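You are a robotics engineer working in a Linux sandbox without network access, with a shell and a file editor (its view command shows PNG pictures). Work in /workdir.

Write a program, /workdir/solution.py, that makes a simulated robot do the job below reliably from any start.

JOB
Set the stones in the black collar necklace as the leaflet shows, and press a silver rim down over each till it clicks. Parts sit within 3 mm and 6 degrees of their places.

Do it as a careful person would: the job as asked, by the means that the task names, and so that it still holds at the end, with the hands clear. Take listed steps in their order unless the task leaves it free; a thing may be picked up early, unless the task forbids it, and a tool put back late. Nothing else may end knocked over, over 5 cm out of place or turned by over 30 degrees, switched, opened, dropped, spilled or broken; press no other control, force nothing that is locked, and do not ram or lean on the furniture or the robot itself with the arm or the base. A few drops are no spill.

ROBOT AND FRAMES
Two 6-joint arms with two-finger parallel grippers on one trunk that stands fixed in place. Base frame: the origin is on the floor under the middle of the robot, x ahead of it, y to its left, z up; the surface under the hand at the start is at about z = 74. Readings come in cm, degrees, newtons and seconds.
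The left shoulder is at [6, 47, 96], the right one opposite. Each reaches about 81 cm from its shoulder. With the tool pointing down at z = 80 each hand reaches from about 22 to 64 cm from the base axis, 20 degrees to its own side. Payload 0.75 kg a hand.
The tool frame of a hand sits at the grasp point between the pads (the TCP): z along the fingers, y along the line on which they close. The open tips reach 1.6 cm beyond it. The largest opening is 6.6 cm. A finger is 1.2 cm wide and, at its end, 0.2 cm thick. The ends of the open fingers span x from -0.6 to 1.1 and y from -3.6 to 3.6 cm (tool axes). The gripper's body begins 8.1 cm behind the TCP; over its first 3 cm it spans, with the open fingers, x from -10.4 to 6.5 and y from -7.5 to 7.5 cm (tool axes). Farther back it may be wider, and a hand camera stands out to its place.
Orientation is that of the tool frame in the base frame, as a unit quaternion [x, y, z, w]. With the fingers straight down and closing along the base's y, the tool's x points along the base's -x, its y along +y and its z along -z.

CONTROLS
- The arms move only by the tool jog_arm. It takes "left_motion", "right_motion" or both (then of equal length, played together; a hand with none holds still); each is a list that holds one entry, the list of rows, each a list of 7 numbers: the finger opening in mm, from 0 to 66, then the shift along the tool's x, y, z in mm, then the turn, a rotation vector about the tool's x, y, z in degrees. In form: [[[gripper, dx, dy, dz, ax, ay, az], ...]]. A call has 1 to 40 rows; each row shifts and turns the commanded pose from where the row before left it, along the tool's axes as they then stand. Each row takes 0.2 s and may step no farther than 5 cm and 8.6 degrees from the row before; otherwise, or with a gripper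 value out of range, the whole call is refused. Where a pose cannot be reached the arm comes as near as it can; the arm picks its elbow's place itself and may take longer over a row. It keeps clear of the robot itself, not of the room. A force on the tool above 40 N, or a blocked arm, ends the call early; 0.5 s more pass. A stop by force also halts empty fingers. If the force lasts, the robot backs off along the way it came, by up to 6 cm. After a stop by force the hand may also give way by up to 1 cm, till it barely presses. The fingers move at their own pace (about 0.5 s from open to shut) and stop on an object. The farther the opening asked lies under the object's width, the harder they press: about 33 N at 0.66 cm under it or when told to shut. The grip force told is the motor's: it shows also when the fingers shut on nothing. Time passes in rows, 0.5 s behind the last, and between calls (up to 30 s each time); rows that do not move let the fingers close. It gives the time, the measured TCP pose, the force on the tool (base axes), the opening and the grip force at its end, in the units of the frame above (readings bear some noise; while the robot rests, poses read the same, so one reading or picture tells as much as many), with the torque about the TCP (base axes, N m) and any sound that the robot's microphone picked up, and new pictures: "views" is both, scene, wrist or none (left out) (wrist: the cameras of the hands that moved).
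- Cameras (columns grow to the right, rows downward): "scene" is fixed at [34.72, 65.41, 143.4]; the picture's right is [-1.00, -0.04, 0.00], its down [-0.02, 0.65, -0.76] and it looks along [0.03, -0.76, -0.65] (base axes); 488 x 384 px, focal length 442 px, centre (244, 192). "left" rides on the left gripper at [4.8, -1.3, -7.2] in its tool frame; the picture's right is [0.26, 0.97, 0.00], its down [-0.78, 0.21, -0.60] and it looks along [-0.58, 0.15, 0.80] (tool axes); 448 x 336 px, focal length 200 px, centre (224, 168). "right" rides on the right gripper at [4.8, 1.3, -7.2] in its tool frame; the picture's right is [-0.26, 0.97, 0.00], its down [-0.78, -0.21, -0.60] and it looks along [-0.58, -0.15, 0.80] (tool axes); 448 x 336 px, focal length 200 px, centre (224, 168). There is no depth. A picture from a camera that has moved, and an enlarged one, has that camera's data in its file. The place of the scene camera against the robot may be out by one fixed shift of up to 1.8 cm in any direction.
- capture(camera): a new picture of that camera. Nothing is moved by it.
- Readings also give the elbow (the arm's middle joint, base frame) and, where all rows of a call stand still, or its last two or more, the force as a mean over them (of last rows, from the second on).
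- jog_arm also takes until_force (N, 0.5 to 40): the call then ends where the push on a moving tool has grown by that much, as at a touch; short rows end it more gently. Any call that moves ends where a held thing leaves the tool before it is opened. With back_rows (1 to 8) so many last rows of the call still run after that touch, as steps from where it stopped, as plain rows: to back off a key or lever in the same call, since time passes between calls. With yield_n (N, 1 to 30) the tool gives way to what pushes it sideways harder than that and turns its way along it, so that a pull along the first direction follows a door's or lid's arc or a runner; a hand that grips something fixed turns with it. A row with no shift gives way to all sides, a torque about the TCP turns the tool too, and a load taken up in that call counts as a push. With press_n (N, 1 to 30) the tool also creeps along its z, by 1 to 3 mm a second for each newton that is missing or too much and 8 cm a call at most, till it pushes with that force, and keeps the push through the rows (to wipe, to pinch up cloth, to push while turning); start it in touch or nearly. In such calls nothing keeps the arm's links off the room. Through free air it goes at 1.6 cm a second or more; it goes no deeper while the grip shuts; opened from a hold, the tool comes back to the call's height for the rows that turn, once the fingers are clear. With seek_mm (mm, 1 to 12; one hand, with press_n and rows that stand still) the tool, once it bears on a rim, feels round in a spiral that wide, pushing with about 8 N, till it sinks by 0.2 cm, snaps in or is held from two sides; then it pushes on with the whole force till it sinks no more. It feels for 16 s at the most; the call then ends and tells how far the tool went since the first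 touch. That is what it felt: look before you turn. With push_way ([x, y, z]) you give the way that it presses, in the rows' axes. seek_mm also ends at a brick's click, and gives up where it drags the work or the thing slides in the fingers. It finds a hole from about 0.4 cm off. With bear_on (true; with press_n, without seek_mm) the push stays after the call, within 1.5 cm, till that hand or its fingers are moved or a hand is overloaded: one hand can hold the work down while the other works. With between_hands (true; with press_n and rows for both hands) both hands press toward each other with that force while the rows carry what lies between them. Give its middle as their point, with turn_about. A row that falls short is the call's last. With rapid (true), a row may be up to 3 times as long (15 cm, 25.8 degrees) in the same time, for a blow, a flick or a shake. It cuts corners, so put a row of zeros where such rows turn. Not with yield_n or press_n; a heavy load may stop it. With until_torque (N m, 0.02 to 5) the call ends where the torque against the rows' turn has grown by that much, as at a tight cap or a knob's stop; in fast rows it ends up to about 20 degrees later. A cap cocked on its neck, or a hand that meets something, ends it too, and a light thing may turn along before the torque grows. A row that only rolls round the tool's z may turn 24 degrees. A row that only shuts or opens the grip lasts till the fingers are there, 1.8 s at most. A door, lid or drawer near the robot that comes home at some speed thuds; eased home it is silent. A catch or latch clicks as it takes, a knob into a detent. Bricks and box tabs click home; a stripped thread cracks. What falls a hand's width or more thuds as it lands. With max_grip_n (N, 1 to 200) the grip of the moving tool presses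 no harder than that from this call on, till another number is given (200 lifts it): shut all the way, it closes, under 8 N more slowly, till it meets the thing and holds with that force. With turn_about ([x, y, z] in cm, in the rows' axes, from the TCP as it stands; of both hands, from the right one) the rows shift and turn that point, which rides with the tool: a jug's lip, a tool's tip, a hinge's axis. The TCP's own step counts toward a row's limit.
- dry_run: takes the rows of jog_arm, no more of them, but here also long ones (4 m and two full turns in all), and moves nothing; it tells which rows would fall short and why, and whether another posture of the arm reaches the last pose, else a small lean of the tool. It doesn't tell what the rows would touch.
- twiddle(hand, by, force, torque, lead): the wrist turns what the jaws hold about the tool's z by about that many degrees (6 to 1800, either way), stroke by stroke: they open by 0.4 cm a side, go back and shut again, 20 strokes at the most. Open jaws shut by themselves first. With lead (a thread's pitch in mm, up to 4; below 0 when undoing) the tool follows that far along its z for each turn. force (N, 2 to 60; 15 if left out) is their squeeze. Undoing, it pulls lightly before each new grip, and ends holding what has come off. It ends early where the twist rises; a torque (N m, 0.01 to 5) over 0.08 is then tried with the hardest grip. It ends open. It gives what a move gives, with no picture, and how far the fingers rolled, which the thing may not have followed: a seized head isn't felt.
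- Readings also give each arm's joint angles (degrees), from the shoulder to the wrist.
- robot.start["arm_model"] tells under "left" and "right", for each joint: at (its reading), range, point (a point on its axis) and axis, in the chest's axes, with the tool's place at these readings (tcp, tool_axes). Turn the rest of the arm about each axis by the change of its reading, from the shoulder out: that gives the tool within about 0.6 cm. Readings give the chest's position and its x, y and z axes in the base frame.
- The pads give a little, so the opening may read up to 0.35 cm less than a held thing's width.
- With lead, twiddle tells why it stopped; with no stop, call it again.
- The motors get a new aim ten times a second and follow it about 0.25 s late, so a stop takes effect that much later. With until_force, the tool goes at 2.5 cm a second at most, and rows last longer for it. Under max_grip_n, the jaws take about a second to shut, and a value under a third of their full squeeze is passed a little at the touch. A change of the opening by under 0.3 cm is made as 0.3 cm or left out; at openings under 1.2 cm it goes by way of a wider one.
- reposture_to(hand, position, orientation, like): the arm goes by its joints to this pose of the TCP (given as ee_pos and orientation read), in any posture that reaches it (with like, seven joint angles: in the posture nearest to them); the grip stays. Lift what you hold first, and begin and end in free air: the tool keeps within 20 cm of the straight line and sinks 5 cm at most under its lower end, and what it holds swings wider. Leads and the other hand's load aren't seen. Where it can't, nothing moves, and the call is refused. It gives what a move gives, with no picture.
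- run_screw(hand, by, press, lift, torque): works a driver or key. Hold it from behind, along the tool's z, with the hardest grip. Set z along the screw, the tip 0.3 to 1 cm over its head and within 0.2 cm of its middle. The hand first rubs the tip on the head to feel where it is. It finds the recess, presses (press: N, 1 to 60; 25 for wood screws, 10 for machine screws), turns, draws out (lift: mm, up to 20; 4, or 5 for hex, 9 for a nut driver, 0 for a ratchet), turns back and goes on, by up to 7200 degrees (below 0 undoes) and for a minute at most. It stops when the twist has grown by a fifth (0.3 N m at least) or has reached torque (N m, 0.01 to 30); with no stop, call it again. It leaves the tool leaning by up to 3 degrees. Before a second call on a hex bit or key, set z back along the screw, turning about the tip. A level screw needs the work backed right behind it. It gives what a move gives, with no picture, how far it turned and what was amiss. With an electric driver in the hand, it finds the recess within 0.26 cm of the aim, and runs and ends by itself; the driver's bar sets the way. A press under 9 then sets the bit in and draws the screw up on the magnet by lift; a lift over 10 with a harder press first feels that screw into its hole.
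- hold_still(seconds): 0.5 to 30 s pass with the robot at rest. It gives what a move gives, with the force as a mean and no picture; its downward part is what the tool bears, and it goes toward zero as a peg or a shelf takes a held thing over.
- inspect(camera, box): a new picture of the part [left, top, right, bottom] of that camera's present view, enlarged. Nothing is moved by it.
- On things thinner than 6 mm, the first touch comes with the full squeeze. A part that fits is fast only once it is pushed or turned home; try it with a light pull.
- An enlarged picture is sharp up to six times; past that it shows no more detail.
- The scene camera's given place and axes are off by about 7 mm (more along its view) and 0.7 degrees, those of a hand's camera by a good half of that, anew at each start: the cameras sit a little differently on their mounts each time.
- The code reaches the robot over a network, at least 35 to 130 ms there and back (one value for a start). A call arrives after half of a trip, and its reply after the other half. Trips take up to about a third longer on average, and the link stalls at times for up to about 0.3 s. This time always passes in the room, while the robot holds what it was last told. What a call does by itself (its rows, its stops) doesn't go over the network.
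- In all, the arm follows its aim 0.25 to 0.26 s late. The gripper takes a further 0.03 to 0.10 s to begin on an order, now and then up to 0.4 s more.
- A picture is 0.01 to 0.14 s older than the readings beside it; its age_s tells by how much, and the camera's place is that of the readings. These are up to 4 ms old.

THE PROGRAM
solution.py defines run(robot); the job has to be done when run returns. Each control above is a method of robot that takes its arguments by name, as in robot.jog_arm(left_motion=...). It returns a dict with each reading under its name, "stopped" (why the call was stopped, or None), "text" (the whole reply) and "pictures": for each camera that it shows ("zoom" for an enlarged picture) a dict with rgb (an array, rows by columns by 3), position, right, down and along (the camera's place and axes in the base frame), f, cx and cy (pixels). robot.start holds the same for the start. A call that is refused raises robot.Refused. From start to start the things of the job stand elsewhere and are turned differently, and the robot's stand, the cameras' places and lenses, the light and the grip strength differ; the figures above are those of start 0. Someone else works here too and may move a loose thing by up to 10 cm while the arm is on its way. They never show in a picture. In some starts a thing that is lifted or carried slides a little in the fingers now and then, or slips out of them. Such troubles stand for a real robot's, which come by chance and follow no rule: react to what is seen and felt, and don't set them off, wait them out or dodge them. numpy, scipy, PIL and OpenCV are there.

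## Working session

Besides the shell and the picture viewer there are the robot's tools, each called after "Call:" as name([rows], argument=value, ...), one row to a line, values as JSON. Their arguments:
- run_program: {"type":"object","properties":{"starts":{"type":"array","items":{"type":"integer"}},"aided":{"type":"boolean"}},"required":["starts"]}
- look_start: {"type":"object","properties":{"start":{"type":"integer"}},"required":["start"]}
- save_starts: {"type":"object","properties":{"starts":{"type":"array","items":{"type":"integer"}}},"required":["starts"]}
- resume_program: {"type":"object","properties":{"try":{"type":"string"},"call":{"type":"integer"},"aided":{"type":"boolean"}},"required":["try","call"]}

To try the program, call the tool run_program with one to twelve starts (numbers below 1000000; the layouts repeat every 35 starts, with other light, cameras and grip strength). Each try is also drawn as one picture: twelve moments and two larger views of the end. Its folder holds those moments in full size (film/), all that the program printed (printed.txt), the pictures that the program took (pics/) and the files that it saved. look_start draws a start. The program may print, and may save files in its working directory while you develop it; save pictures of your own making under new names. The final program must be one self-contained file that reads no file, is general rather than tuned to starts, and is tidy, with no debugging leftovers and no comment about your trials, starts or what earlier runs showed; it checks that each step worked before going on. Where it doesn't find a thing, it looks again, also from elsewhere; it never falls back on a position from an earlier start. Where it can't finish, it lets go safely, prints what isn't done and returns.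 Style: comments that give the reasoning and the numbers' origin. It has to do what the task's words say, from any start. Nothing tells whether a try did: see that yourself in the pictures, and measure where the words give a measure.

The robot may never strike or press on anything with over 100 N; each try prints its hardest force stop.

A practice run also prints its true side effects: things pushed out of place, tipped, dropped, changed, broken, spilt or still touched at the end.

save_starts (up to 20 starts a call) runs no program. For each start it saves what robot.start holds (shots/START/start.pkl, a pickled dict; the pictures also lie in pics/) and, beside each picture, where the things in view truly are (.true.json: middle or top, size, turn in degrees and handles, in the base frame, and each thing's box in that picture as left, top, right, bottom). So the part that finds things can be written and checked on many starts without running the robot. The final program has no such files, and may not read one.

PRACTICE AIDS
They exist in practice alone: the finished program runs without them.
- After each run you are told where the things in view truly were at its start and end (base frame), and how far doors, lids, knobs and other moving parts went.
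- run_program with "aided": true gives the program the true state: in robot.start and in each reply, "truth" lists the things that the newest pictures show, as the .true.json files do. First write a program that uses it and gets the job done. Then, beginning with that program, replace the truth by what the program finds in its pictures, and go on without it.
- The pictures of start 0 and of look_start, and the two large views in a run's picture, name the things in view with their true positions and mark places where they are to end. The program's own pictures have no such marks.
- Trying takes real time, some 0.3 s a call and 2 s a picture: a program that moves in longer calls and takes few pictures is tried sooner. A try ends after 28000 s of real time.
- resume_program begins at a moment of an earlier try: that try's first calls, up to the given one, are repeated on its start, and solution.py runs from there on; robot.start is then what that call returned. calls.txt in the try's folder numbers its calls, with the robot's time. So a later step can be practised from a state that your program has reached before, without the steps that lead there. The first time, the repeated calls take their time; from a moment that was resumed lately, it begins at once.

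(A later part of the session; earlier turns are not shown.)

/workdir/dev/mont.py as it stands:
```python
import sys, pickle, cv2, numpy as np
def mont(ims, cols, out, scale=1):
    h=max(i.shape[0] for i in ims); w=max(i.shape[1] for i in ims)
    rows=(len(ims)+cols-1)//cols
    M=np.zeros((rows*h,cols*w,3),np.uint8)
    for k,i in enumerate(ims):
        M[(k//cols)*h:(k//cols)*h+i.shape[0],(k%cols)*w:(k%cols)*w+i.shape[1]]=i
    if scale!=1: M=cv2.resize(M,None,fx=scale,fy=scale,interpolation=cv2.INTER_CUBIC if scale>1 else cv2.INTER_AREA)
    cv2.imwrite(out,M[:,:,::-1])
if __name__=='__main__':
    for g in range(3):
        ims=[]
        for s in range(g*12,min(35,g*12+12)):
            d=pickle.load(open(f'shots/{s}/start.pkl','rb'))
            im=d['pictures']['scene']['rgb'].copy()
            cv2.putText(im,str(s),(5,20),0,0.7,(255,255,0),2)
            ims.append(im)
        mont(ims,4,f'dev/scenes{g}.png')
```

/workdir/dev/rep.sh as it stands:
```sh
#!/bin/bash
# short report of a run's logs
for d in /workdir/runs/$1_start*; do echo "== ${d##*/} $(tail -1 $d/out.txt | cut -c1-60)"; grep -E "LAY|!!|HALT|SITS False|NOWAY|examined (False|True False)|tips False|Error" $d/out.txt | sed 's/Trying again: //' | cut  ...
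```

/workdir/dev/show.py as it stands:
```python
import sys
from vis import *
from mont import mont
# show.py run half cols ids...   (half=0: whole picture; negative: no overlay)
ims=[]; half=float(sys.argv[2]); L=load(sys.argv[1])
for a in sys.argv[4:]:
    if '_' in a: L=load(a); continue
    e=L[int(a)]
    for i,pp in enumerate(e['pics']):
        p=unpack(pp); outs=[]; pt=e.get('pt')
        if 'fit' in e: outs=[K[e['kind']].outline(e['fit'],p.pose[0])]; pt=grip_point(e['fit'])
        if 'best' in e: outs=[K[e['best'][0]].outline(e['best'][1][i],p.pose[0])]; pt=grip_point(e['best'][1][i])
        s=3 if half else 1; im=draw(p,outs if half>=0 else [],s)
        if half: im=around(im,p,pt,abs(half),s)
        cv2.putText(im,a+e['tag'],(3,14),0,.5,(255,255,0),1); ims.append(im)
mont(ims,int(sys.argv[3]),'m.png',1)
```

Call:
run_program(starts=[35,36,38,42,51,52,56,59,60,61,62,63], aided=true)

```text
start 35: the program ran to its end; ended at 937 s after 627 calls; force stops 0; side effects: none; picture: runs/029_start35/film.png
truly, at the start (base frame, cm): large purple stone middle [42.0, 20.6, 74.7], turned 83.0 degrees; medium teal stone middle [32.9, 2.9, 74.6], turned -73.0 degrees; medium teal stone middle [64.9, -24.2, 75.7], turned 17.0 degrees; small red stone middle [47.4, 26.4, 74.6], turned -172.0 degrees; small red stone middle [40.8, -22.0, 75.0], turned 139.0 degrees; tiny blue stone middle [52.6, 25.5, 74.5], turned 6.0 degrees; tiny blue stone middle [29.8, 8.6, 74.5], turned 100.0 degrees; large silver rim middle [40.3, -34.5, 75.1], turned -95.0 degrees; medium silver rim middle [41.1, -28.0, 75.3], turned -100.0 degrees; medium silver rim middle [59.1, -35.3, 75.5], turned -142.0 degrees; small silver rim middle [59.9, -42.8, 74.4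], turned -79.0 degrees; small silver rim middle [40.9, -2.7, 75.2], turned 159.0 degrees; tiny silver rim middle [46.4, -34.1, 75.5], turned -32.0 degrees; tiny silver rim middle [32.4, -37.8, 74.4], turned -161.0 degrees; medium yellow stone middle [46.0, 8.8, 75.7], turned -90.0 degrees; small green stone middle [59.0, 14.1, 75.7], turned -90.0 degrees
truly, at the end (base frame, cm): large purple stone middle [49.2, -10.1, 76.2], turned 119.0 degrees; medium teal stone middle [50.0, -6.5, 76.1], turned -157.0 degrees; medium teal stone middle [50.1, -13.6, 76.1], turned 152.0 degrees; small red stone middle [52.1, -3.8, 76.1], turned -73.0 degrees; tiny blue stone middle [54.8, -2.4, 76.0], turned -113.0 degrees; tiny blue stone middle [54.9, -17.6, 76.0], turned 60.0 degrees; large silver rim middle [49.2, -10.1, 75.9], turned 144.0 degrees; medium silver rim middle [50.0, -6.5, 75.9], turned 146.0 degrees; medium silver rim middle [50.1, -13.6, 75.9], turned 119.0 degrees; small silver rim middle [52.2, -16.2, 75.9], turned 22.0 degrees; small silver rim middle [52.1, -3.8, 75.9], turned 48.0 degrees; tiny silver rim middle [54.8, -2.4, 75.9], turned 126.0 degrees; tiny silver rim middle [55.0, -17.6, 75.9], turned 37.0 degrees; medium yellow stone middle [46.0, 8.8, 75.7], turned -90.0 degrees

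start 36: the program ran to its end; ended at 1025 s after 671 calls; force stops 0; side effects: none; picture: runs/029_start36/film.png
truly, at the start (base frame, cm): large purple stone middle [43.9, 20.9, 74.7], turned 19.0 degrees; medium teal stone middle [40.8, -5.1, 75.2], turned -27.0 degrees; medium teal stone middle [55.9, 19.8, 74.6], turned -113.0 degrees; small red stone middle [41.7, 4.3, 75.7], turned -115.0 degrees; small red stone middle [40.4, -14.5, 75.0], turned -90.0 degrees; tiny blue stone middle [43.2, 26.0, 74.5], turned -178.0 degrees; tiny blue stone middle [35.0, 8.0, 74.5], turned -102.0 degrees; large silver rim middle [35.7, -33.1, 74.4], turned 173.0 degrees; medium silver rim middle [60.5, -34.7, 75.5], turned 19.0 degrees; medium silver rim middle [59.7, 3.5, 75.5], turned -170.0 degrees; small silver rim middle [47.2, -46.2, 74.4], turned -58.0 degrees; small silver rim middle [48.9, -38.7, 75.1], turned -14.0 degrees; tiny silver rim middle [64.2, -25.1, 75.5], turned 12.0 degrees; tiny silver rim middle [44.7, -25.3, 75.5], turned -17.0 degrees; medium yellow stone middle [46.0, 8.8, 75.7], turned -90.0 degrees; black collar necklace middle [55.2, -10.0, 75.5], turned -90.0 degrees
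truly, at the end (base frame, cm): large purple stone middle [49.1, -10.4, 76.2], turned -83.0 degrees; medium teal stone middle [50.1, -13.9, 76.1], turned 122.0 degrees; medium teal stone middle [49.8, -6.7, 76.1], turned -50.0 degrees; small red stone middle [51.8, -4.0, 76.1], turned -118.0 degrees; small red stone middle [52.4, -16.4, 76.1], turned 25.0 degrees; tiny blue stone middle [54.5, -2.5, 76.0], turned -34.0 degrees; tiny blue stone middle [55.2, -17.7, 76.0], turned 170.0 degrees; large silver rim middle [49.1, -10.4, 75.9], turned -81.0 degrees; medium silver rim middle [50.2, -13.9, 75.9], turned 46.0 degrees; medium silver rim middle [49.8, -6.8, 75.9], turned -131.0 degrees; small silver rim middle [52.4, -16.4, 75.9], turned 54.0 degrees; small silver rim middle [51.8, -4.1, 75.9], turned 90.0 degrees; tiny silver rim middle [54.5, -2.5, 75.9], turned -12.0 degrees; medium yellow stone middle [46.0, 8.8, 75.7], turned -90.0 degrees

start 38: the program ran to its end; ended at 916 s after 666 calls; force stops 0; side effects: none; picture: runs/029_start38/film.png
truly, at the start (base frame, cm): large purple stone middle [48.9, 35.4, 74.7], turned 73.0 degrees; medium teal stone middle [48.0, 27.2, 75.7], turned -150.0 degrees; medium teal stone middle [45.2, -8.7, 75.7], turned -51.0 degrees; small red stone middle [28.5, 16.3, 74.6], turned 59.0 degrees; small red stone middle [59.3, 31.4, 75.7], turned 151.0 degrees; tiny blue stone middle [30.7, -5.3, 74.5], turned -86.0 degrees; tiny blue stone middle [35.7, 2.2, 74.9], turned -16.0 degrees; large silver rim middle [30.5, 9.5, 74.4], turned -89.0 degrees; medium silver rim middle [53.4, -18.0, 75.5], turned 29.0 degrees; medium silver rim middle [40.8, -13.1, 75.5], turned -94.0 degrees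; small silver rim middle [40.9, -23.9, 75.1], turned 145.0 degrees; small silver rim middle [34.3, 21.6, 74.4], turned -40.0 degrees; tiny silver rim middle [32.9, -12.4, 74.4], turned 7.0 degrees; tiny silver rim middle [35.9, -20.3, 75.1], turned 48.0 degrees; medium yellow stone middle [41.0, 23.8, 75.7], turned -90.0 degrees; small green stone middle [54.0, 29.1, 75.7], turned -90.0 degrees
truly, at the end (base frame, cm): large purple stone middle [44.1, 4.8, 76.2], turned 101.0 degrees; medium teal stone middle [44.9, 8.4, 76.1], turned 88.0 degrees; small red stone middle [47.2, -1.3, 76.1], turned -55.0 degrees; small red stone middle [46.9, 11.1, 76.1], turned 136.0 degrees; tiny blue stone middle [50.0, -2.6, 76.0], turned 156.0 degrees; medium silver rim middle [45.1, 1.2, 75.9], turned 44.0 degrees; small silver rim middle [47.2, -1.3, 75.9], turned -53.0 degrees; tiny silver rim middle [49.6, 12.6, 75.9], turned 136.0 degrees; tiny silver rim middle [50.0, -2.6, 75.9], turned -115.0 degrees; medium yellow stone middle [41.0, 23.8, 75.7], turned -90.0 degrees; small green stone middle [54.0, 29.1, 75.7], turned -90.0 degrees

start 42: the program ran to its end; ended at 1185 s after 779 calls; force stops 0; side effects: none; picture: runs/029_start42/film.png
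truly, at the start (base frame, cm): large purple stone middle [39.9, 26.5, 74.7], turned 131.0 degrees; medium teal stone middle [29.0, 13.1, 74.6], turned -25.0 degrees; medium teal stone middle [54.4, 31.9, 74.6], turned 41.0 degrees; small red stone middle [38.8, -5.2, 74.6], turned -146.0 degrees; small red stone middle [63.9, 16.7, 75.7], turned 74.0 degrees; tiny blue stone middle [63.6, 12.9, 75.6], turned -53.0 degrees; tiny blue stone middle [42.3, 7.1, 75.6], turned 173.0 degrees; large silver rim middle [32.7, -14.1, 74.4], turned -65.0 degrees; medium silver rim middle [41.6, 2.4, 75.5], turned 19.0 degrees; medium silver rim middle [58.9, -35.6, 74.4], turned -23.0 degrees; small silver rim middle [57.5, -19.1, 75.5], turned 35.0 degrees; small silver rim middle [42.4, -24.5, 75.5], turned -17.0 degrees; tiny silver rim middle [63.0, -22.8, 75.5], turned -115.0 degrees; tiny silver rim middle [34.2, 4.6, 74.4], turned -8.0 degrees; medium yellow stone middle [46.0, 18.8, 75.7], turned -90.0 degrees; black collar necklace middle [55.2, 0.0, 75.5], turned -90.0 degrees
truly, at the end (base frame, cm): large purple stone middle [49.1, 0.3, 76.2], turned -79.0 degrees; medium teal stone middle [49.8, -3.4, 76.1], turned -49.0 degrees; medium teal stone middle [50.0, 3.8, 76.1], turned -73.0 degrees; small red stone middle [51.9, -6.0, 76.1], turned -158.0 degrees; small red stone middle [52.2, 6.3, 76.1], turned 107.0 degrees; tiny blue stone middle [55.1, 7.7, 76.1], turned -56.0 degrees; tiny blue stone middle [54.6, -7.5, 76.1], turned 163.0 degrees; large silver rim middle [49.1, 0.3, 75.9], turned 53.0 degrees; medium silver rim middle [50.1, 3.8, 76.0], turned 28.0 degrees; medium silver rim middle [49.8, -3.3, 76.0], turned 119.0 degrees; small silver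 rim middle [51.9, -6.0, 76.0], turned -27.0 degrees; tiny silver rim middle [54.6, -7.5, 76.0], turned -99.0 degrees; tiny silver rim middle [55.1, 7.7, 76.0], turned 120.0 degrees; medium yellow stone middle [46.0, 18.8, 75.7], turned -90.0 degrees; small green stone middle [59.0, 24.1, 75.7], turned -90.0 degrees

start 51: the program ran to its end; ended at 909 s after 608 calls; force stops 0; side effects: none; picture: runs/029_start51/film.png
truly, at the start (base frame, cm): large purple stone middle [33.4, 9.7, 74.7], turned 162.0 degrees; medium teal stone middle [32.1, 16.5, 74.6], turned 8.0 degrees; medium teal stone middle [59.4, -19.8, 75.7], turned 101.0 degrees; small red stone middle [37.7, 19.7, 75.7], turned 149.0 degrees; small red stone middle [25.7, 14.9, 74.6], turned -109.0 degrees; tiny blue stone middle [59.3, 11.2, 75.6], turned -94.0 degrees; tiny blue stone middle [50.6, 18.7, 75.6], turned -90.0 degrees; large silver rim middle [40.1, -37.2, 74.4], turned -89.0 degrees; medium silver rim middle [35.9, -12.6, 75.2], turned 78.0 degrees; medium silver rim middle [36.0, -3.3, 75.3], turned -22.0 degrees; small silver rim middle [34.3, -24.8, 74.4], turned -75.0 degrees; small silver rim middle [58.8, -35.6, 74.4], turned 76.0 degrees; tiny silver rim middle [49.7, -17.6, 75.5], turned -164.0 degrees; tiny silver rim middle [54.3, -17.8, 75.5], turned 34.0 degrees; medium yellow stone middle [41.0, 13.8, 75.7], turned -90.0 degrees; small green stone middle [54.0, 19.1, 75.7], turned -90.0 degrees
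truly, at the end (base frame, cm): large purple stone middle [44.2, -4.8, 76.2], turned -92.0 degrees; medium teal stone middle [45.1, -1.2, 76.1], turned 97.0 degrees; medium teal stone middle [44.9, -8.4, 76.1], turned 52.0 degrees; small red stone middle [47.2, 1.3, 76.1], turned -100.0 degrees; small red stone middle [47.0, -11.0, 76.1], turned -94.0 degrees; tiny blue stone middle [49.7, -12.5, 76.0], turned 0.0 degrees; tiny blue stone middle [50.0, 2.7, 76.0], turned -167.0 degrees; large silver rim middle [44.2, -4.8, 75.9], turned 144.0 degrees; medium silver rim middle [44.9, -8.4, 75.9], turned -152.0 degrees; medium silver rim middle [45.1, -1.3, 75.9], turned -110.0 degrees; small silver rim middle [47.3, 1.3, 75.9], turned 135.0 degrees; small silver rim middle [47.0, -11.1, 75.9], turned 82.0 degrees; tiny silver rim middle [50.0, 2.6, 75.9], turned 120.0 degrees; tiny silver rim middle [49.7, -12.5, 75.9], turned -20.0 degrees; medium yellow stone middle [41.0, 13.8, 75.7], turned -90.0 degrees; small green stone middle [54.0, 19.1, 75.7], turned -90.0 degrees

start 52: the program ran to its end; ended at 1239 s after 748 calls; force stops 0; side effects: none; picture: runs/029_start52/film.png
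truly, at the start (base frame, cm): large purple stone middle [42.2, -5.6, 75.8], turned 176.0 degrees; medium teal stone middle [45.4, 21.6, 75.7], turned 141.0 degrees; medium teal stone middle [41.6, 8.6, 75.7], turned 89.0 degrees; small red stone middle [32.1, 15.9, 74.6], turned 64.0 degrees; small red stone middle [63.4, 6.4, 75.7], turned 17.0 degrees; tiny blue stone middle [52.7, 22.9, 75.6], turned 38.0 degrees; tiny blue stone middle [59.9, 6.6, 75.6], turned -127.0 degrees; large silver rim middle [35.1, -10.6, 74.4], turned 77.0 degrees; medium silver rim middle [57.7, -28.8, 75.5], turned -47.0 degrees; medium silver rim middle [51.9, -40.4, 74.4], turned 27.0 degrees; small silver rim middle [63.6, -19.4, 75.5], turned -117.0 degrees; small silver rim middle [36.5, 7.8, 74.4], turned -164.0 degrees; tiny silver rim middle [44.6, -32.5, 75.5], turned -24.0 degrees; medium yellow stone middle [46.0, 13.8, 75.7], turned -90.0 degrees; black collar necklace middle [55.2, -5.0, 75.5], turned -90.0 degrees; collar stone board middle [53.5, -5.0, 74.8], turned -90.0 degrees
truly, at the end (base frame, cm): large purple stone middle [49.0, -5.2, 76.2], turned -79.0 degrees; medium teal stone middle [49.8, -1.6, 76.1], turned -21.0 degrees; medium teal stone middle [50.0, -8.8, 76.1], turned 23.0 degrees; small red stone middle [51.8, 1.0, 76.1], turned -84.0 degrees; small red stone middle [52.1, -11.3, 76.1], turned 138.0 degrees; tiny blue stone middle [54.5, 2.4, 76.0], turned -87.0 degrees; tiny blue stone middle [54.9, -12.7, 76.0], turned 29.0 degrees; large silver rim middle [49.0, -5.2, 75.9], turned -139.0 degrees; medium silver rim middle [49.8, -1.6, 75.9], turned 87.0 degrees; medium silver rim middle [50.0, -8.8, 75.9], turned -154.0 degrees; small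 silver rim middle [52.2, -11.4, 75.9], turned -171.0 degrees; small silver rim middle [51.9, 1.0, 75.9], turned 169.0 degrees; tiny silver rim middle [54.6, 2.5, 75.9], turned -20.0 degrees; tiny silver rim middle [55.0, -12.7, 75.9], turned 175.0 degrees; medium yellow stone middle [45.9, 13.8, 75.7], turned -90.0 degrees; small green stone middle [58.9, 19.0, 75.7], turned -90.0 degrees

start 56: the program ran to its end; ended at 956 s after 656 calls; force stops 0; side effects: none; picture: runs/029_start56/film.png
truly, at the start (base frame, cm): large purple stone middle [63.5, 18.8, 75.8], turned 145.0 degrees; medium teal stone middle [53.2, 18.7, 75.7], turned 63.0 degrees; medium teal stone middle [64.5, 25.2, 75.7], turned 60.0 degrees; small red stone middle [47.6, 29.3, 74.9], turned 5.0 degrees; small red stone middle [43.6, 25.2, 75.7], turned 154.0 degrees; tiny blue stone middle [54.9, 23.4, 75.6], turned 165.0 degrees; tiny blue stone middle [30.0, 18.6, 74.5], turned 131.0 degrees; large silver rim middle [45.6, -36.7, 74.4], turned 78.0 degrees; medium silver rim middle [60.5, -23.6, 75.5], turned -25.0 degrees; medium silver rim middle [62.9, -14.0, 75.5], turned 44.0 degrees; small silver rim middle [36.5, -22.2, 74.4], turned -1.0 degrees; small silver rim middle [42.2, 12.0, 75.5], turned -7.0 degrees; tiny silver rim middle [41.9, 0.6, 75.5], turned -34.0 degrees; tiny silver rim middle [31.8, -29.2, 74.4], turned 23.0 degrees; medium yellow stone middle [46.0, 18.8, 75.7], turned -90.0 degrees; black collar necklace middle [55.2, 0.0, 75.5], turned -90.0 degrees
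truly, at the end (base frame, cm): large purple stone middle [49.1, -0.2, 76.2], turned 124.0 degrees; medium teal stone middle [50.0, -3.8, 76.1], turned 112.0 degrees; medium teal stone middle [49.9, 3.4, 76.1], turned 38.0 degrees; small red stone middle [51.9, 6.0, 76.1], turned 161.0 degrees; small red stone middle [52.3, -6.3, 76.1], turned -129.0 degrees; tiny blue stone middle [54.6, 7.5, 76.0], turned 85.0 degrees; tiny blue stone middle [55.0, -7.6, 76.0], turned 58.0 degrees; large silver rim middle [49.1, -0.2, 75.9], turned -16.0 degrees; medium silver rim middle [50.0, -3.8, 75.9], turned -1.0 degrees; medium silver rim middle [49.8, 3.4, 75.9], turned 55.0 degrees; small silver rim middle [52.2, -6.3, 75.9], turned 158.0 degrees; small silver rim middle [51.9, 6.0, 75.9], turned 105.0 degrees; tiny silver rim middle [54.6, 7.5, 75.9], turned -19.0 degrees; tiny silver rim middle [55.0, -7.7, 75.9], turned -132.0 degrees; medium yellow stone middle [46.0, 18.8, 75.7], turned -90.0 degrees; small green stone middle [59.0, 24.1, 75.7], turned -90.0 degrees

start 59: the program ran to its end; ended at 953 s after 644 calls; force stops 0; side effects: none; picture: runs/029_start59/film.png
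truly, at the start (base frame, cm): large purple stone middle [54.3, 25.4, 75.8], turned -32.0 degrees; medium teal stone middle [28.6, 13.0, 74.6], turned 33.0 degrees; medium teal stone middle [35.7, 6.7, 74.6], turned -71.0 degrees; small red stone middle [64.5, 24.5, 75.7], turned 64.0 degrees; small red stone middle [51.3, 13.9, 75.7], turned 24.0 degrees; tiny blue stone middle [38.7, 19.7, 74.8], turned 90.0 degrees; tiny blue stone middle [34.1, 16.2, 74.5], turned 88.0 degrees; large silver rim middle [40.8, -21.6, 75.2], turned 13.0 degrees; medium silver rim middle [43.6, 9.8, 75.5], turned -134.0 degrees; medium silver rim middle [61.9, -15.7, 75.5], turned 16.0 degrees; small silver rim middle [48.3, -25.2, 75.5], turned 167.0 degrees; small silver rim middle [32.9, -5.8, 74.4], turned -22.0 degrees; tiny silver rim middle [39.0, -7.9, 74.4], turned -89.0 degrees; tiny silver rim middle [38.4, -16.0, 74.4], turned -98.0 degrees; medium yellow stone middle [46.0, 18.8, 75.7], turned -90.0 degrees; small green stone middle [59.0, 24.1, 75.7], turned -90.0 degrees
truly, at the end (base frame, cm): large purple stone middle [49.1, -0.1, 76.2], turned -126.0 degrees; medium teal stone middle [49.9, 3.5, 76.1], turned -78.0 degrees; medium teal stone middle [50.0, -3.7, 76.1], turned -147.0 degrees; small red stone middle [52.0, 6.1, 76.1], turned 55.0 degrees; small red stone middle [52.2, -6.2, 76.1], turned -70.0 degrees; tiny blue stone middle [54.7, 7.5, 76.0], turned 140.0 degrees; tiny blue stone middle [54.9, -7.6, 76.0], turned 73.0 degrees; large silver rim middle [49.1, -0.1, 75.9], turned -146.0 degrees; medium silver rim middle [49.9, 3.5, 75.9], turned -62.0 degrees; medium silver rim middle [50.0, -3.7, 75.9], turned 97.0 degrees; small silver rim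 middle [52.2, -6.3, 75.9], turned 15.0 degrees; small silver rim middle [52.0, 6.1, 75.9], turned 12.0 degrees; tiny silver rim middle [54.7, 7.6, 75.9], turned -65.0 degrees; tiny silver rim middle [55.0, -7.6, 75.9], turned 101.0 degrees; medium yellow stone middle [46.0, 18.8, 75.7], turned -90.0 degrees; small green stone middle [59.0, 24.1, 75.7], turned -90.0 degrees

start 60: the program ran to its end; ended at 1012 s after 699 calls; force stops 0; side effects: none; picture: runs/029_start60/film.png
truly, at the start (base frame, cm): large purple stone middle [41.9, 4.9, 75.8], turned 103.0 degrees; medium teal stone middle [60.1, 13.9, 75.7], turned -14.0 degrees; medium teal stone middle [26.8, 8.1, 74.6], turned 8.0 degrees; small red stone middle [62.8, 22.0, 75.7], turned 22.0 degrees; small red stone middle [47.0, 31.8, 74.6], turned 48.0 degrees; tiny blue stone middle [60.3, 6.7, 75.6], turned 153.0 degrees; tiny blue stone middle [54.8, 12.3, 75.6], turned 159.0 degrees; large silver rim middle [60.9, -24.6, 75.5], turned -55.0 degrees; medium silver rim middle [41.0, -39.2, 74.4], turned -54.0 degrees; medium silver rim middle [40.9, -2.5, 75.2], turned 22.0 degrees; small silver rim middle [48.5, -30.9, 75.5], turned -47.0 degrees; small silver rim middle [44.8, -21.6, 75.5], turned 28.0 degrees; tiny silver rim middle [48.7, -39.3, 74.4], turned -8.0 degrees; tiny silver rim middle [57.5, -32.3, 75.5], turned 152.0 degrees; medium yellow stone middle [46.0, 13.8, 75.7], turned -90.0 degrees; small green stone middle [59.0, 19.1, 75.7], turned -90.0 degrees
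truly, at the end (base frame, cm): large purple stone middle [49.1, -5.0, 76.2], turned 36.0 degrees; medium teal stone middle [50.0, -1.4, 76.1], turned -23.0 degrees; medium teal stone middle [50.0, -8.6, 76.1], turned -75.0 degrees; small red stone middle [52.1, -11.2, 76.1], turned 105.0 degrees; small red stone middle [52.1, 1.2, 76.1], turned -149.0 degrees; tiny blue stone middle [54.9, -12.6, 76.0], turned -69.0 degrees; tiny blue stone middle [54.9, 2.6, 76.0], turned 171.0 degrees; large silver rim middle [49.1, -5.0, 75.9], turned -33.0 degrees; medium silver rim middle [50.0, -8.6, 75.9], turned -119.0 degrees; medium silver rim middle [50.0, -1.4, 75.9], turned -90.0 degrees; small silver rim middle [52.1, -11.2, 75.9], turned 11.0 degrees; small silver rim middle [52.1, 1.2, 75.9], turned 101.0 degrees; tiny silver rim middle [54.8, -12.6, 75.9], turned -159.0 degrees; tiny silver rim middle [54.9, 2.6, 75.9], turned 75.0 degrees; medium yellow stone middle [46.0, 13.8, 75.7], turned -90.0 degrees; small green stone middle [59.0, 19.1, 75.7], turned -90.0 degrees

start 61: the program ran to its end; ended at 1016 s after 649 calls; force stops 0; side effects: none; picture: runs/029_start61/film.png
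truly, at the start (base frame, cm): large purple stone middle [39.9, 20.3, 74.7], turned -156.0 degrees; medium teal stone middle [49.8, 32.7, 74.6], turned 8.0 degrees; medium teal stone middle [27.8, 17.2, 74.6], turned 155.0 degrees; small red stone middle [40.2, -1.4, 74.6], turned 18.0 degrees; small red stone middle [63.3, 12.5, 75.7], turned 37.0 degrees; tiny blue stone middle [49.0, -18.1, 75.6], turned 164.0 degrees; tiny blue stone middle [57.9, 32.3, 74.5], turned -64.0 degrees; large silver rim middle [33.8, -19.2, 74.4], turned -14.0 degrees; medium silver rim middle [42.3, -17.8, 75.5], turned 33.0 degrees; medium silver rim middle [33.8, 9.2, 74.4], turned -38.0 degrees; small silver rim middle [56.3, -17.9, 75.5], turned -72.0 degrees; small silver rim middle [42.9, 3.3, 75.5], turned 169.0 degrees; tiny silver rim middle [58.0, -24.2, 75.5], turned -176.0 degrees; tiny silver rim middle [36.7, -7.4, 74.4], turned 51.0 degrees; black collar necklace middle [55.2, 0.0, 75.5], turned -90.0 degrees; collar stone board middle [53.5, 0.0, 74.8], turned -90.0 degrees
truly, at the end (base frame, cm): large purple stone middle [49.1, -0.1, 76.2], turned 4.0 degrees; medium teal stone middle [49.9, 3.5, 76.1], turned 138.0 degrees; medium teal stone middle [50.0, -3.7, 76.1], turned 24.0 degrees; small red stone middle [52.2, -6.3, 76.1], turned 38.0 degrees; small red stone middle [52.0, 6.1, 76.1], turned 38.0 degrees; tiny blue stone middle [54.7, 7.6, 76.0], turned -147.0 degrees; large silver rim middle [49.1, -0.1, 75.9], turned 105.0 degrees; medium silver rim middle [50.0, -3.7, 75.9], turned -148.0 degrees; medium silver rim middle [49.9, 3.5, 75.9], turned 166.0 degrees; small silver rim middle [52.2, -6.3, 75.9], turned 8.0 degrees; small silver rim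 middle [52.0, 6.1, 75.9], turned 117.0 degrees; tiny silver rim middle [54.9, -7.6, 75.9], turned -153.0 degrees; tiny silver rim middle [54.7, 7.5, 75.9], turned 128.0 degrees; medium yellow stone middle [46.0, 18.8, 75.7], turned -90.0 degrees; small green stone middle [59.0, 24.1, 75.7], turned -90.0 degrees

start 62: the program ran to its end; ended at 838 s after 551 calls; force stops 0; side effects: none; picture: runs/029_start62/film.png
truly, at the start (base frame, cm): large purple stone middle [37.0, 12.4, 75.8], turned -146.0 degrees; medium teal stone middle [55.9, 19.3, 75.7], turned 117.0 degrees; medium teal stone middle [50.2, 26.2, 75.7], turned 20.0 degrees; small red stone middle [49.8, 34.3, 74.6], turned -1.0 degrees; small red stone middle [45.2, 32.4, 74.6], turned 163.0 degrees; tiny blue stone middle [29.2, 18.5, 74.5], turned -65.0 degrees; tiny blue stone middle [31.4, 13.0, 74.5], turned -79.0 degrees; large silver rim middle [35.1, -13.0, 75.0], turned 98.0 degrees; medium silver rim middle [31.6, -6.2, 74.4], turned 45.0 degrees; medium silver rim middle [30.3, 4.3, 74.4], turned -66.0 degrees; small silver rim middle [44.6, -36.7, 74.4], turned -128.0 degrees; small silver rim middle [58.3, -20.0, 75.5], turned 4.0 degrees; tiny silver rim middle [35.8, -21.7, 75.1], turned -129.0 degrees; tiny silver rim middle [36.7, -27.7, 75.1], turned -117.0 degrees; medium yellow stone middle [41.0, 18.8, 75.7], turned -90.0 degrees; black collar necklace middle [50.2, 0.0, 75.5], turned -90.0 degrees
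truly, at the end (base frame, cm): large purple stone middle [44.1, 0.3, 76.2], turned 88.0 degrees; medium teal stone middle [44.8, -3.3, 76.1], turned 139.0 degrees; medium teal stone middle [45.1, 3.8, 76.1], turned -116.0 degrees; small red stone middle [47.3, 6.3, 76.1], turned -155.0 degrees; small red stone middle [46.8, -6.0, 76.1], turned -93.0 degrees; tiny blue stone middle [50.2, 7.6, 76.0], turned -154.0 degrees; tiny blue stone middle [49.5, -7.6, 76.0], turned -103.0 degrees; large silver rim middle [44.1, 0.3, 75.9], turned -51.0 degrees; medium silver rim middle [44.8, -3.4, 75.9], turned 104.0 degrees; medium silver rim middle [45.1, 3.8, 75.9], turned -127.0 degrees; small silver rim middle [46.9, -6.0, 75.9], turned 100.0 degrees; small silver rim middle [47.3, 6.3, 75.9], turned 51.0 degrees; tiny silver rim middle [50.1, 7.6, 75.9], turned 91.0 degrees; tiny silver rim middle [49.5, -7.6, 75.9], turned 100.0 degrees; medium yellow stone middle [41.0, 18.8, 75.7], turned -90.0 degrees; small green stone middle [54.0, 24.1, 75.7], turned -90.0 degrees

start 63: the program ran to its end; ended at 869 s after 578 calls; force stops 0; side effects: none; picture: runs/029_start63/film.png
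truly, at the start (base frame, cm): large purple stone middle [42.1, 6.9, 75.8], turned -70.0 degrees; medium teal stone middle [42.2, 38.9, 74.6], turned 113.0 degrees; medium teal stone middle [43.2, 12.0, 75.7], turned 119.0 degrees; small red stone middle [42.4, 30.0, 75.7], turned -11.0 degrees; small red stone middle [52.0, 17.2, 75.7], turned 123.0 degrees; tiny blue stone middle [42.7, 20.3, 75.6], turned 169.0 degrees; tiny blue stone middle [44.8, 16.0, 75.6], turned -6.0 degrees; large silver rim middle [62.7, -27.0, 74.4], turned -22.0 degrees; medium silver rim middle [40.8, -13.8, 75.2], turned 130.0 degrees; medium silver rim middle [57.3, -19.1, 75.5], turned -112.0 degrees; small silver rim middle [58.2, -14.1, 75.5], turned -117.0 degrees; small silver rim middle [64.1, -15.9, 75.5], turned -135.0 degrees; tiny silver rim middle [40.8, -1.3, 75.1], turned 5.0 degrees; tiny silver rim middle [30.4, -21.1, 74.4], turned 75.0 degrees; black collar necklace middle [55.2, 5.0, 75.5], turned -90.0 degrees; collar stone board middle [53.5, 5.0, 74.8], turned -90.0 degrees
truly, at the end (base frame, cm): large purple stone middle [49.1, 4.8, 76.2], turned -65.0 degrees; medium teal stone middle [49.9, 8.4, 76.1], turned -163.0 degrees; medium teal stone middle [50.1, 1.2, 76.1], turned -179.0 degrees; small red stone middle [51.9, 11.1, 76.1], turned 154.0 degrees; small red stone middle [52.3, -1.3, 76.1], turned 173.0 degrees; tiny blue stone middle [54.7, 12.6, 76.0], turned 12.0 degrees; tiny blue stone middle [55.1, -2.6, 76.0], turned -106.0 degrees; large silver rim middle [49.1, 4.8, 75.9], turned 58.0 degrees; medium silver rim middle [49.9, 8.4, 75.9], turned 16.0 degrees; medium silver rim middle [50.1, 1.3, 75.9], turned -93.0 degrees; small silver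 rim middle [52.0, 11.1, 75.9], turned 138.0 degrees; small silver rim middle [52.3, -1.3, 75.9], turned -58.0 degrees; tiny silver rim middle [54.7, 12.6, 75.9], turned -175.0 degrees; tiny silver rim middle [55.0, -2.6, 75.9], turned -173.0 degrees; medium yellow stone middle [46.0, 23.8, 75.7], turned -90.0 degrees; small green stone middle [59.0, 29.1, 75.7], turned -90.0 degrees
```

```bash
cd /workdir/dev; ./rep.sh 029 170; grep -E "press (grip|tips)" ../runs/029_start42/out.txt | cut -c1-220
```

```text
== 029_start35  937 END
 167   LAY [28.   -2.   74.43] tilt 0 lean -14 cost 15.6
 285 !! the medium teal stone isn't where it was.
 290 examined False False medium teal stone [33.4  2.5 74.5] T0 
== 029_start36 1025 END
 152   LAY [30.    0.   74.39] tilt 0 lean -6 cost 15.0
 362   LAY [ 34.   -14.    74.39] tilt 0 lean -53 cost 14.6
== 029_start38  916 END
 551 examined True False small rim [ 53.8 -17.8  75.5] T0 <medium [53.4, -18.0, 75.5] T0>
== 029_start42 1185 END
 273   LAY [ 50.   -20.    76.05] tilt 93 lean -53 cost 29.7
 317   LAY [ 50.   -20.    75.59] tilt 0 lean -55 cost 15.2
 771   SITS False small rim <small [52.5, 6.7, 76.3] T17>
 773   SITS False small rim <small [52.5, 6.7, 76.3] T17>
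 773 !! the small rim doesn't sit right.
 799   LAY [28.    0.   74.92] tilt -20 lean 40 cost 20.2
 845   HALT stopped in row 24 (right hand): the held thing left the tool; the commanded pose is now th [-3.6 -3.  -0.1] heard None [53.38 -7.02 81.28]
 845 !! stopped in row 24 (right hand): the held thing left the tool; the commanded pose is now the measured one.
 878   LAY [ 50.   -20.    76.45] tilt 93 lean -56 cost 29.6
 921   LAY [ 34.   -16.    74.49] tilt 0 lean -51 cost 14.8
== 029_start51  909 END
 178   SITS False large purple stone <large [44.1, -5.0, 76.2] T0>
 400   LAY [28.    0.   74.36] tilt 0 lean 31 cost 15.6
 439 !! the tiny blue stone isn't where it was.
 450 examined False False tiny blue stone [28.2 -0.2 74.4] T0 
== 029_start52 1239 END
 384 !! there is no way to take the small red stone.
 399 !! there is no way to take the small red stone.
 415 !! there is no way to take the small red stone.
 431 !! there is no way to take the small red stone.
 618   LAY [30.    0.   74.57] tilt -10 lean 28 cost 16.4
 712   LAY [30.    0.   74.43] tilt 0 lean 31 cost 15.4
== 029_start56  956 END
 243   SITS False medium teal stone <medium [49.9, -3.6, 76.1] T0>
 269   LAY [48.   36.   74.48] tilt 10 lean -44 cost 15.3
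 721   LAY [32.   12.   74.34] tilt 0 lean 26 cost 14.4
 760   LAY [32.   12.   74.34] tilt 0 lean 25 cost 14.2
== 029_start59  953 END
 348   LAY [46.   36.   74.64] tilt 10 lean -51 cost 15.6
== 029_start60 1012 END
 298   SITS False medium teal stone <medium [50.0, -1.4, 76.1] T0>
 364   LAY [30.    0.   74.35] tilt 0 lean 23 cost 15.5
 457   LAY [30.    0.   74.35] tilt 0 lean 33 cost 15.5
 512   SITS False tiny blue stone <tiny [54.9, 2.5, 76.0] T0>
 558   SITS False tiny blue stone <tiny [54.9, -12.6, 76.0] T0>
== 029_start61 1016 END
== 029_start62  838 END
== 029_start63  869 END
 366   SITS False tiny blue stone <tiny [54.9, 12.6, 76.1] T0>
 673   LAY [30.    0.   74.35] tilt 0 lean 24 cost 15.3
 552   press grip False 3:z-0.02,xy0.02,F8/10 8:z-0.01,xy0.06,F8/15 13:z-0.15,xy0.13,F2/17 <large [49.2, 0.1, 76.1] T0>
 570   press tips True 3:z-0.03,xy0.04,F6/8 10:z-0.09,xy0.15,F3/14 16:z-0.12,xy0.21,F5/20 SNAP <large [49.1, 0.0, 75.9] T0>
 623   press grip False 3:z-0.01,xy0.02,F9/9 8:z-0.12,xy0.15,F7/12 13:z-0.20,xy0.20,F5/15 <medium [50.0, -3.6, 76.1] T0>
 640   press tips True 3:z-0.02,xy0.03,F9/9 10:z-0.10,xy0.12,F4/15 SNAP <medium [50.0, -3.6, 75.9] T0>
 690   press grip False 3:z-0.01,xy0.03,F1/10 8:z-0.04,xy0.10,F8/14 13:z-0.09,xy0.21,F11/16 <medium [50.0, 3.6, 76.1] T0>
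 710   press tips True 3:z-0.03,xy0.03,F5/8 10:z-0.09,xy0.10,F6/15 16:z-0.09,xy0.23,F8/21 21:z-0.10,xy0.23,F4/27 SNAP <medium [50.0, 3.6, 76.0] T0>
 771   press grip False 3:z-0.01,xy0.03,F18/9 8:z-0.03,xy0.11,F10/14 13:z-0.18,xy0.22,F7/17 <small [52.5, 6.7, 76.3] T17>
 984   press grip False 3:z-0.03,xy0.01,F2/9 8:z-0.06,xy0.05,F18/12 13:z-0.20,xy0.21,F15/13 <small [52.0, -6.1, 76.1] T0>
1003   press tips True 3:z-0.03,xy0.03,F2/9 10:z-0.08,xy0.10,F5/16 16:z-0.12,xy0.22,F7/20 SNAP <small [52.0, -6.1, 75.9] T0>
1050   press grip False 3:z-0.07,xy0.01,F7/7 8:z-0.17,xy0.05,F17/13 13:z-0.30,xy0.21,F25/16 <small [52.2, 6.3, 76.1] T0>
1069   press tips True 3:z-0.03,xy0.00,F1/8 10:z-0.08,xy0.10,F11/16 16:z-0.21,xy0.36,F27/21 SNAP <small [52.2, 6.3, 75.9] T0>
1123   press grip True 3:z-0.01,xy0.02,F4/11 8:z-0.07,xy0.10,F13/14 SNAP <tiny [55.0, 7.7, 75.9] T0>
1179   press grip True 3:z-0.02,xy0.02,F7/8 8:z-0.08,xy0.07,F2/14 13:z-0.12,xy0.12,F4/15 SNAP <tiny [54.6, -7.5, 76.0] T0>
```

View /workdir/runs/029_start42/film.png

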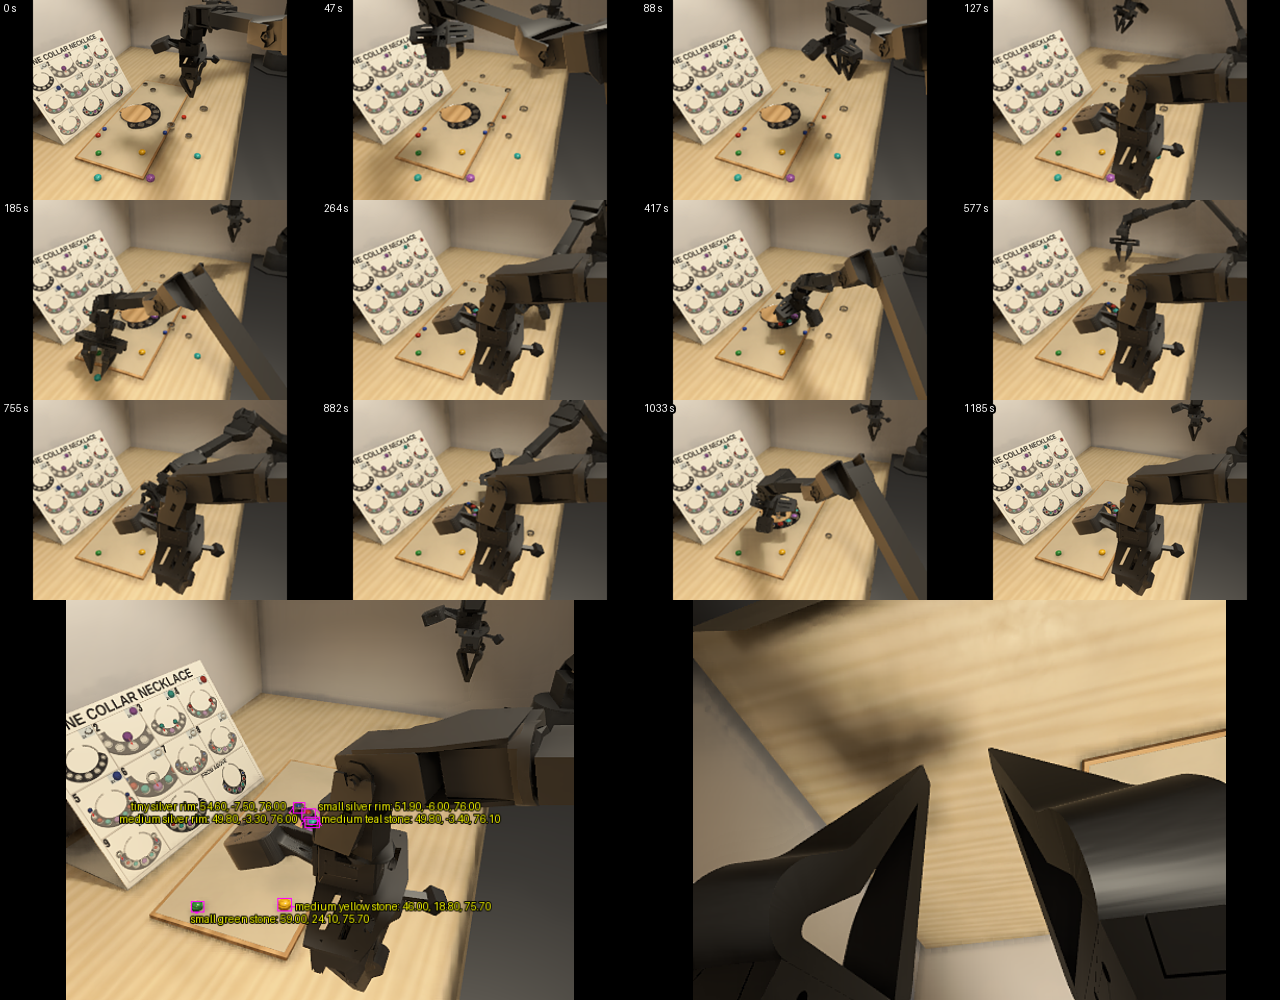

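```bash
cd /workdir/runs; awk '$1>=365 && $1<=660' 029_start52/out.txt | grep -v "over " | cut -c1-420; grep survey 029_start52/out.txt | head -1 | cut -c1-500; echo ====; awk '$1>=712 && $1<=925' 029_start42/out.txt | cut -c1-200
```

```text
 372    collar 0.90/34.4 [-0.04 -0.04 -0.02]
 372    colour 0.03 small red stone #71
 372   SITS True small red stone <small [52.1, 1.2, 76.1] T0>
 372 STEP call 214
 384  identify #72 small  T0 m11.7 | small  T180 m7.3 | small  T25 m2.8 0.81/13.0 0.86/13.9
 384   recognised small red stone T0 lead 8.5
 384 examined True True small red stone [64.   6.9 75.6] T0 <small [63.4, 6.4, 75.7] T0>
 384 !! Trying again: there is no way to take the small red stone.
 386 STEP call 219
 399  identify #73 small  T0 m11.8 | small  T180 m7.4 | small  T150 m3.9 0.79/13.0 0.88/13.9
 399   recognised small red stone T0 lead 8.1
 399 examined True True small red stone [64.   6.9 75.6] T0 <small [63.4, 6.4, 75.7] T0>
 399 !! Trying again: there is no way to take the small red stone.
 402 STEP call 224
 415  identify #74 small  T0 m11.8 | small  T180 m7.1 | small  T28 m3.4 0.81/13.0 0.87/13.9
 415   recognised small red stone T0 lead 8.2
 415 examined True True small red stone [64.   6.9 75.6] T0 <small [63.4, 6.4, 75.7] T0>
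 415 !! Trying again: there is no way to take the small red stone.
 418 STEP call 229
 431  identify #75 small  T0 m11.5 | small  T180 m7.2 | small  T26 m3.4 0.79/13.0 0.86/13.9
 431   recognised small red stone T0 lead 7.9
 431 examined True True small red stone [64.   6.9 75.6] T0 <small [63.4, 6.4, 75.7] T0>
 431 !! Trying again: there is no way to take the small red stone.
 433 STEP call 234
 588 survey [57.7  -4.79 75.03] 60 meyel 47,14 T2 m6; smgre 60,19 T1 m6; tiblu 53,23 T22 m3; smrim 37,8 T3 m9; larim 36,-11 T1 m15; smrim 64,-19 T6 m7; tirim 35,-17 T11 m8; tirim 45,-32 T9 m9; merim 53,-40 T9 m12; merim 58,-29 T169 m9; smred 64,7 T177 m4; tiblu 62,12 T177 m4; meyel 42,-25 T53 m2; tirim 72,-26 T86 m3; tirim 65,25 T60 m2
 588 STEP call 324
 597  identify #120 small  T0 m10.7 | small  T179 m8.5 | small  T151 m0.5 0.83/13.1 0.81/12.4
 597   recognised small red stone T0 lead 6.0
 597 examined True True small red stone [64.   6.9 75.6] T0 <small [63.4, 6.4, 75.7] T0>
 597 PLAN small red stone [64.   6.9 75.6] T0 cup -51.45 left cost 21.2 slant 39 lean 39 pad [-0.   0.   1.4] open 3.1
 605   refit take #121 0.86/12.1 [-0.01 -0.02  0.04] 0.3
 607   refit take #122 0.83/11.8 [-0.01 -0.   -0.  ] 0.3
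 612   took w -0.15 off pad [ 0.07  0.   -0.06] tipgap 0.16
 618   refit lift #123 0.80/8.5 [ 0.09 -0.04 -0.01] 0.9
 618   lifted #124 0.81/8.4 0.83/8.2 0.14 6 tipgap 0.16
 618   LAY [30.    0.   74.57] tilt -10 lean 28 cost 16.4
 639   laid <small [29.2, -0.2, 74.6] T0> 
 639 STEP call 349
 646  identify #125 small  T0 m13.0 | small  T28 m2.3 | small  T25 m1.9 0.86/13.8 0.89/13.7
 646   recognised small red stone T0 lead 10.8
 646 examined True True small red stone [29.8 -0.1 74.5] T0 <small [29.2, -0.2, 74.6] T0>
 646 PLAN small red stone [29.8 -0.1 74.5] T0 cup -51.45 right cost 2.7 slant 27 lean 27 pad [-0.   0.   1.4] open 3.1
 655   refit take #126 0.91/12.3 [ 0.06 -0.03  0.05] 0.1
 657   refit take #127 0.92/11.2 [-0.    0.01  0.  ] 0.2
 174 survey [57.87 -4.8  75.03] 46 metea 42,9 T4 m4; smred 33,16 T174 m4; meyel 47,14 T2 m6; smrim 37,8 T5 m11; metea 46,22 T5 m6; tiblu 53,23 T179 m3; tiblu 61,7 T1 m5; smgre 60,19 T1 m6; lapur 43,-5 T157 m6; larim 36,-11 T9 m14; tirim 34,-17 T3 m8; smrim 64,-19 T4 m7; merim 58,-29 T0 m12; tirim 45,-32 T18 m8; merim 53,-40 T5 m9; larim 48,-31 T113 m2; smred 64,7 T20 m5; larim 64,10 T112 m2
====
 712    collar 0.88/97.2 [-0.05 -0.12 -0.05]
 712    colour inf tiny blue stone #156
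 714    collar 0.90/25.2 [0.05 0.05 0.04]
 714    colour 0.08 tiny blue stone #157
 714   SITS True tiny blue stone <tiny [54.8, -7.6, 76.1] T0>
 714    colour inf small red stone #158
 716    collar 0.83/47.5 [-0.01 -0.17  0.1 ]
 716    colour 0.05 small red stone #159
 716   SITS True small red stone <small [52.2, 6.2, 76.1] T0>
 716    colour 0.09 small red stone #160
 716    colour 0.02 tiny blue stone #161
 716 STEP call 480
 728  identify #162 small  T1 m7.4 | tiny r T15 m-1.7 | medium T12 m-4.8 0.52/22.6 0.61/22.6
 728   recognised small rim T1 lead 9.4
 728 examined True True small rim [ 58.3 -19.5  75.5] T0 <small [57.5, -19.1, 75.5] T0>
 728 PLAN small rim [ 58.3 -19.5  75.5] T0 cup 51.45 right cost 5.4 slant 39 lean 39 pad [-0.   0.   1.4] open 3.9
 735   refit take #163 0.64/21.7 [ 0.03 -0.02  0.14] 0.2
 736   refit take #164 0.66/21.3 [-0.01 -0.   -0.02] 0.5
 741   took w -0.08 off pad [-0.07  0.    0.1 ] tipgap 0.38
 744   refit lift #165 0.63/18.9 [-0.03  0.    0.08] 1.8
 744   lifted #166 0.62/18.9 0.64/18.9 0.04 1 tipgap 0.26
 754    over #167 0.73/18.7 0.74/18.8 0.02 2 collar 0.78/28.1 [0.11 0.03 3.94]
 756    over #168 0.73/18.8 0.72/18.7 0.04 1 collar 0.82/30.6 [ 0.07 -0.07  2.1 ]
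 758    over #169 0.72/18.6 0.78/18.8 0.12 4 collar 0.88/29.0 [-0.1   0.03  0.73]
 760    over #170 0.72/18.6 0.74/18.3 0.05 3 collar 0.88/29.9 [0.01 0.03 0.77]
 771   press grip False 3:z-0.01,xy0.03,F18/9 8:z-0.03,xy0.11,F10/14 13:z-0.18,xy0.22,F7/17 <small [52.5, 6.7, 76.3] T17>
 771    collar 0.82/30.2 [ 0.1  -0.    0.04]
 771   refit sits #171 0.56/21.0 [0.34 0.54 0.14] 1.6
 771   SITS False small rim <small [52.5, 6.7, 76.3] T17>
 773    collar 0.74/44.5 [ 0.03  0.08 -0.11]
 773   refit sits #172 0.42/23.9 [ 0.58  0.65 -0.07] 2.8
 773   SITS False small rim <small [52.5, 6.7, 76.3] T17>
 773 !! Trying again: the small rim doesn't sit right.
 774 STEP call 516
 786  identify #173 small  T17 m10.4 | tiny r T14 m-0.3 | small  T31 m-2.3 0.69/17.2 0.64/22.5
 786   recognised small rim T17 lead 10.8
 786 examined True True small rim [53.6  6.4 76.5] T17 <small [52.5, 6.7, 76.3] T17>
 786 PLAN small rim [53.6  6.4 76.5] T17 cup 51.45 right cost 25.8 slant 60 lean 43 pad [-0.    0.    1.36] open 3.9
 789   refit take #174 0.60/22.0 [ 0.02 -0.05  0.1 ] 0.2
 791   refit take #175 0.59/22.6 [-0.01  0.04 -0.04] 1.3
 796   took w -0.11 off pad [0.08 0.   0.01] tipgap 0.19
 799   refit lift #176 0.56/19.0 [-0.04 -0.09  0.01] 0.5
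 799   lifted #177 0.56/19.0 0.56/19.0 0.01 0 tipgap 0.20
 799   LAY [28.    0.   74.92] tilt -20 lean 40 cost 20.2
 814   laid  <small [27.1, 0.3, 74.4] T0>
 814 STEP call 540
 822  identify #178 small  T1 m9.1 | small  T179 m-0.9 | tiny r T16 m-2.6 0.60/22.5 0.61/22.2
 822   recognised small rim T1 lead 10.1
 822 examined True True small rim [ 43.1 -24.7  75.5] T0 <small [42.4, -24.5, 75.5] T0>
 822 PLAN small rim [ 43.1 -24.7  75.5] T0 cup -51.45 right cost 2.6 slant 27 lean 27 pad [-0.   0.   1.4] open 3.9
 829   refit take #179 0.64/22.0 [0.04 0.03 0.15] 0.1
 831   refit take #180 0.66/20.6 [ 0.02  0.03 -0.1 ] 0.4
 836   took w -0.11 off pad [-0.03  0.   -0.03] tipgap 0.25
 840   refit lift #181 0.58/17.9 [-0.01 -0.04  0.03] 1.0
 840   lifted #182 0.59/17.9 0.58/18.0 0.05 2 tipgap 0.20
 845   HALT stopped in row 24 (right hand): the held thing left the tool; the commanded pose is now th [-3.6 -3.  -0.1] heard None [53.38 -7.02 81.28]
 845 !! Trying again: stopped in row 24 (right hand): the held thing left the tool; the commanded pose is now the measured one.
 848 STEP call 558
 850 survey [53.38 -7.02 81.28] 13 meyel 47,19 T3 m8; smgre 60,24 T178 m5; tirim 35,4 T4 m8; smrim 28,0 T0 minf; tirim 49,-29 T51 m2; tirim 63,-23 T3 m7; smrim 54,-12 T180 m12
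 858  identify #184 small  T178 m12.4 | small  T2 m3.4 | tiny r T169 m0.7 0.70/24.1 0.62/23.5
 858   recognised small rim T178 lead 9.0
 858 examined True True small rim [ 53.7 -11.7  75.6] T178 <small [52.8, -11.4, 75.5] T180>
 858 PLAN small rim [ 53.7 -11.7  75.6] T178 cup -51.45 right cost 32.5 slant -147 lean 31 pad [-0.02  0.    1.4 ] open 3.9
 868   refit take #185 0.90/26.4 [ 0.01 -0.05  0.35] 1.8
 870   refit take #186 0.90/25.6 [-0.02 -0.   -0.02] 0.7
 875   took w -0.14 off pad [-0.04  0.   -0.07] tipgap 0.26
 878   refit lift #187 0.87/20.9 [ 0.02  0.01 -0.03] 0.4
 878   lifted #188 0.88/20.9 0.88/20.9 0.00 0 tipgap 0.22
 878   LAY [ 50.   -20.    76.45] tilt 93 lean -56 cost 29.6
 894   laid  <small [49.5, -19.6, 76.5] T90>
 894 STEP call 584
 900  identify #189 small  T90 m9.0 | tiny r T92 m2.5 | small  T91 m2.4 0.69/21.8 0.57/16.4
 900   recognised small rim T90 lead 6.4
 900 examined True True small rim [ 50.2 -20.2  76.4] T90 <small [49.5, -19.6, 76.5] T90>
 900 PLAN small rim [ 50.2 -20.2  76.4] T90 cup -51.45 right cost 17.9 slant -51 lean 39 pad [0.7 0.  1.4] open 3.9
 911   refit take #190 0.64/13.3 [0.12 0.25 0.15] 0.9
 912   refit take #191 0.65/13.9 [-0.04 -0.01  0.02] 0.2
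 918   took w -0.11 off pad [-0.02  0.    0.12] tipgap 0.32
 921   refit lift #192 0.72/11.7 [ 0.03 -0.09 -0.05] 1.0
 921   lifted #193 0.72/11.7 0.72/11.7 0.01 0 tipgap 0.21
 921   LAY [ 34.   -16.    74.49] tilt 0 lean -51 cost 14.8
```

```bash
cd /workdir/dev; python3 show.py 029_start42 4 3 169 170 171 028_start22 163 164 028_start18 167
```

```text
(no output)
```

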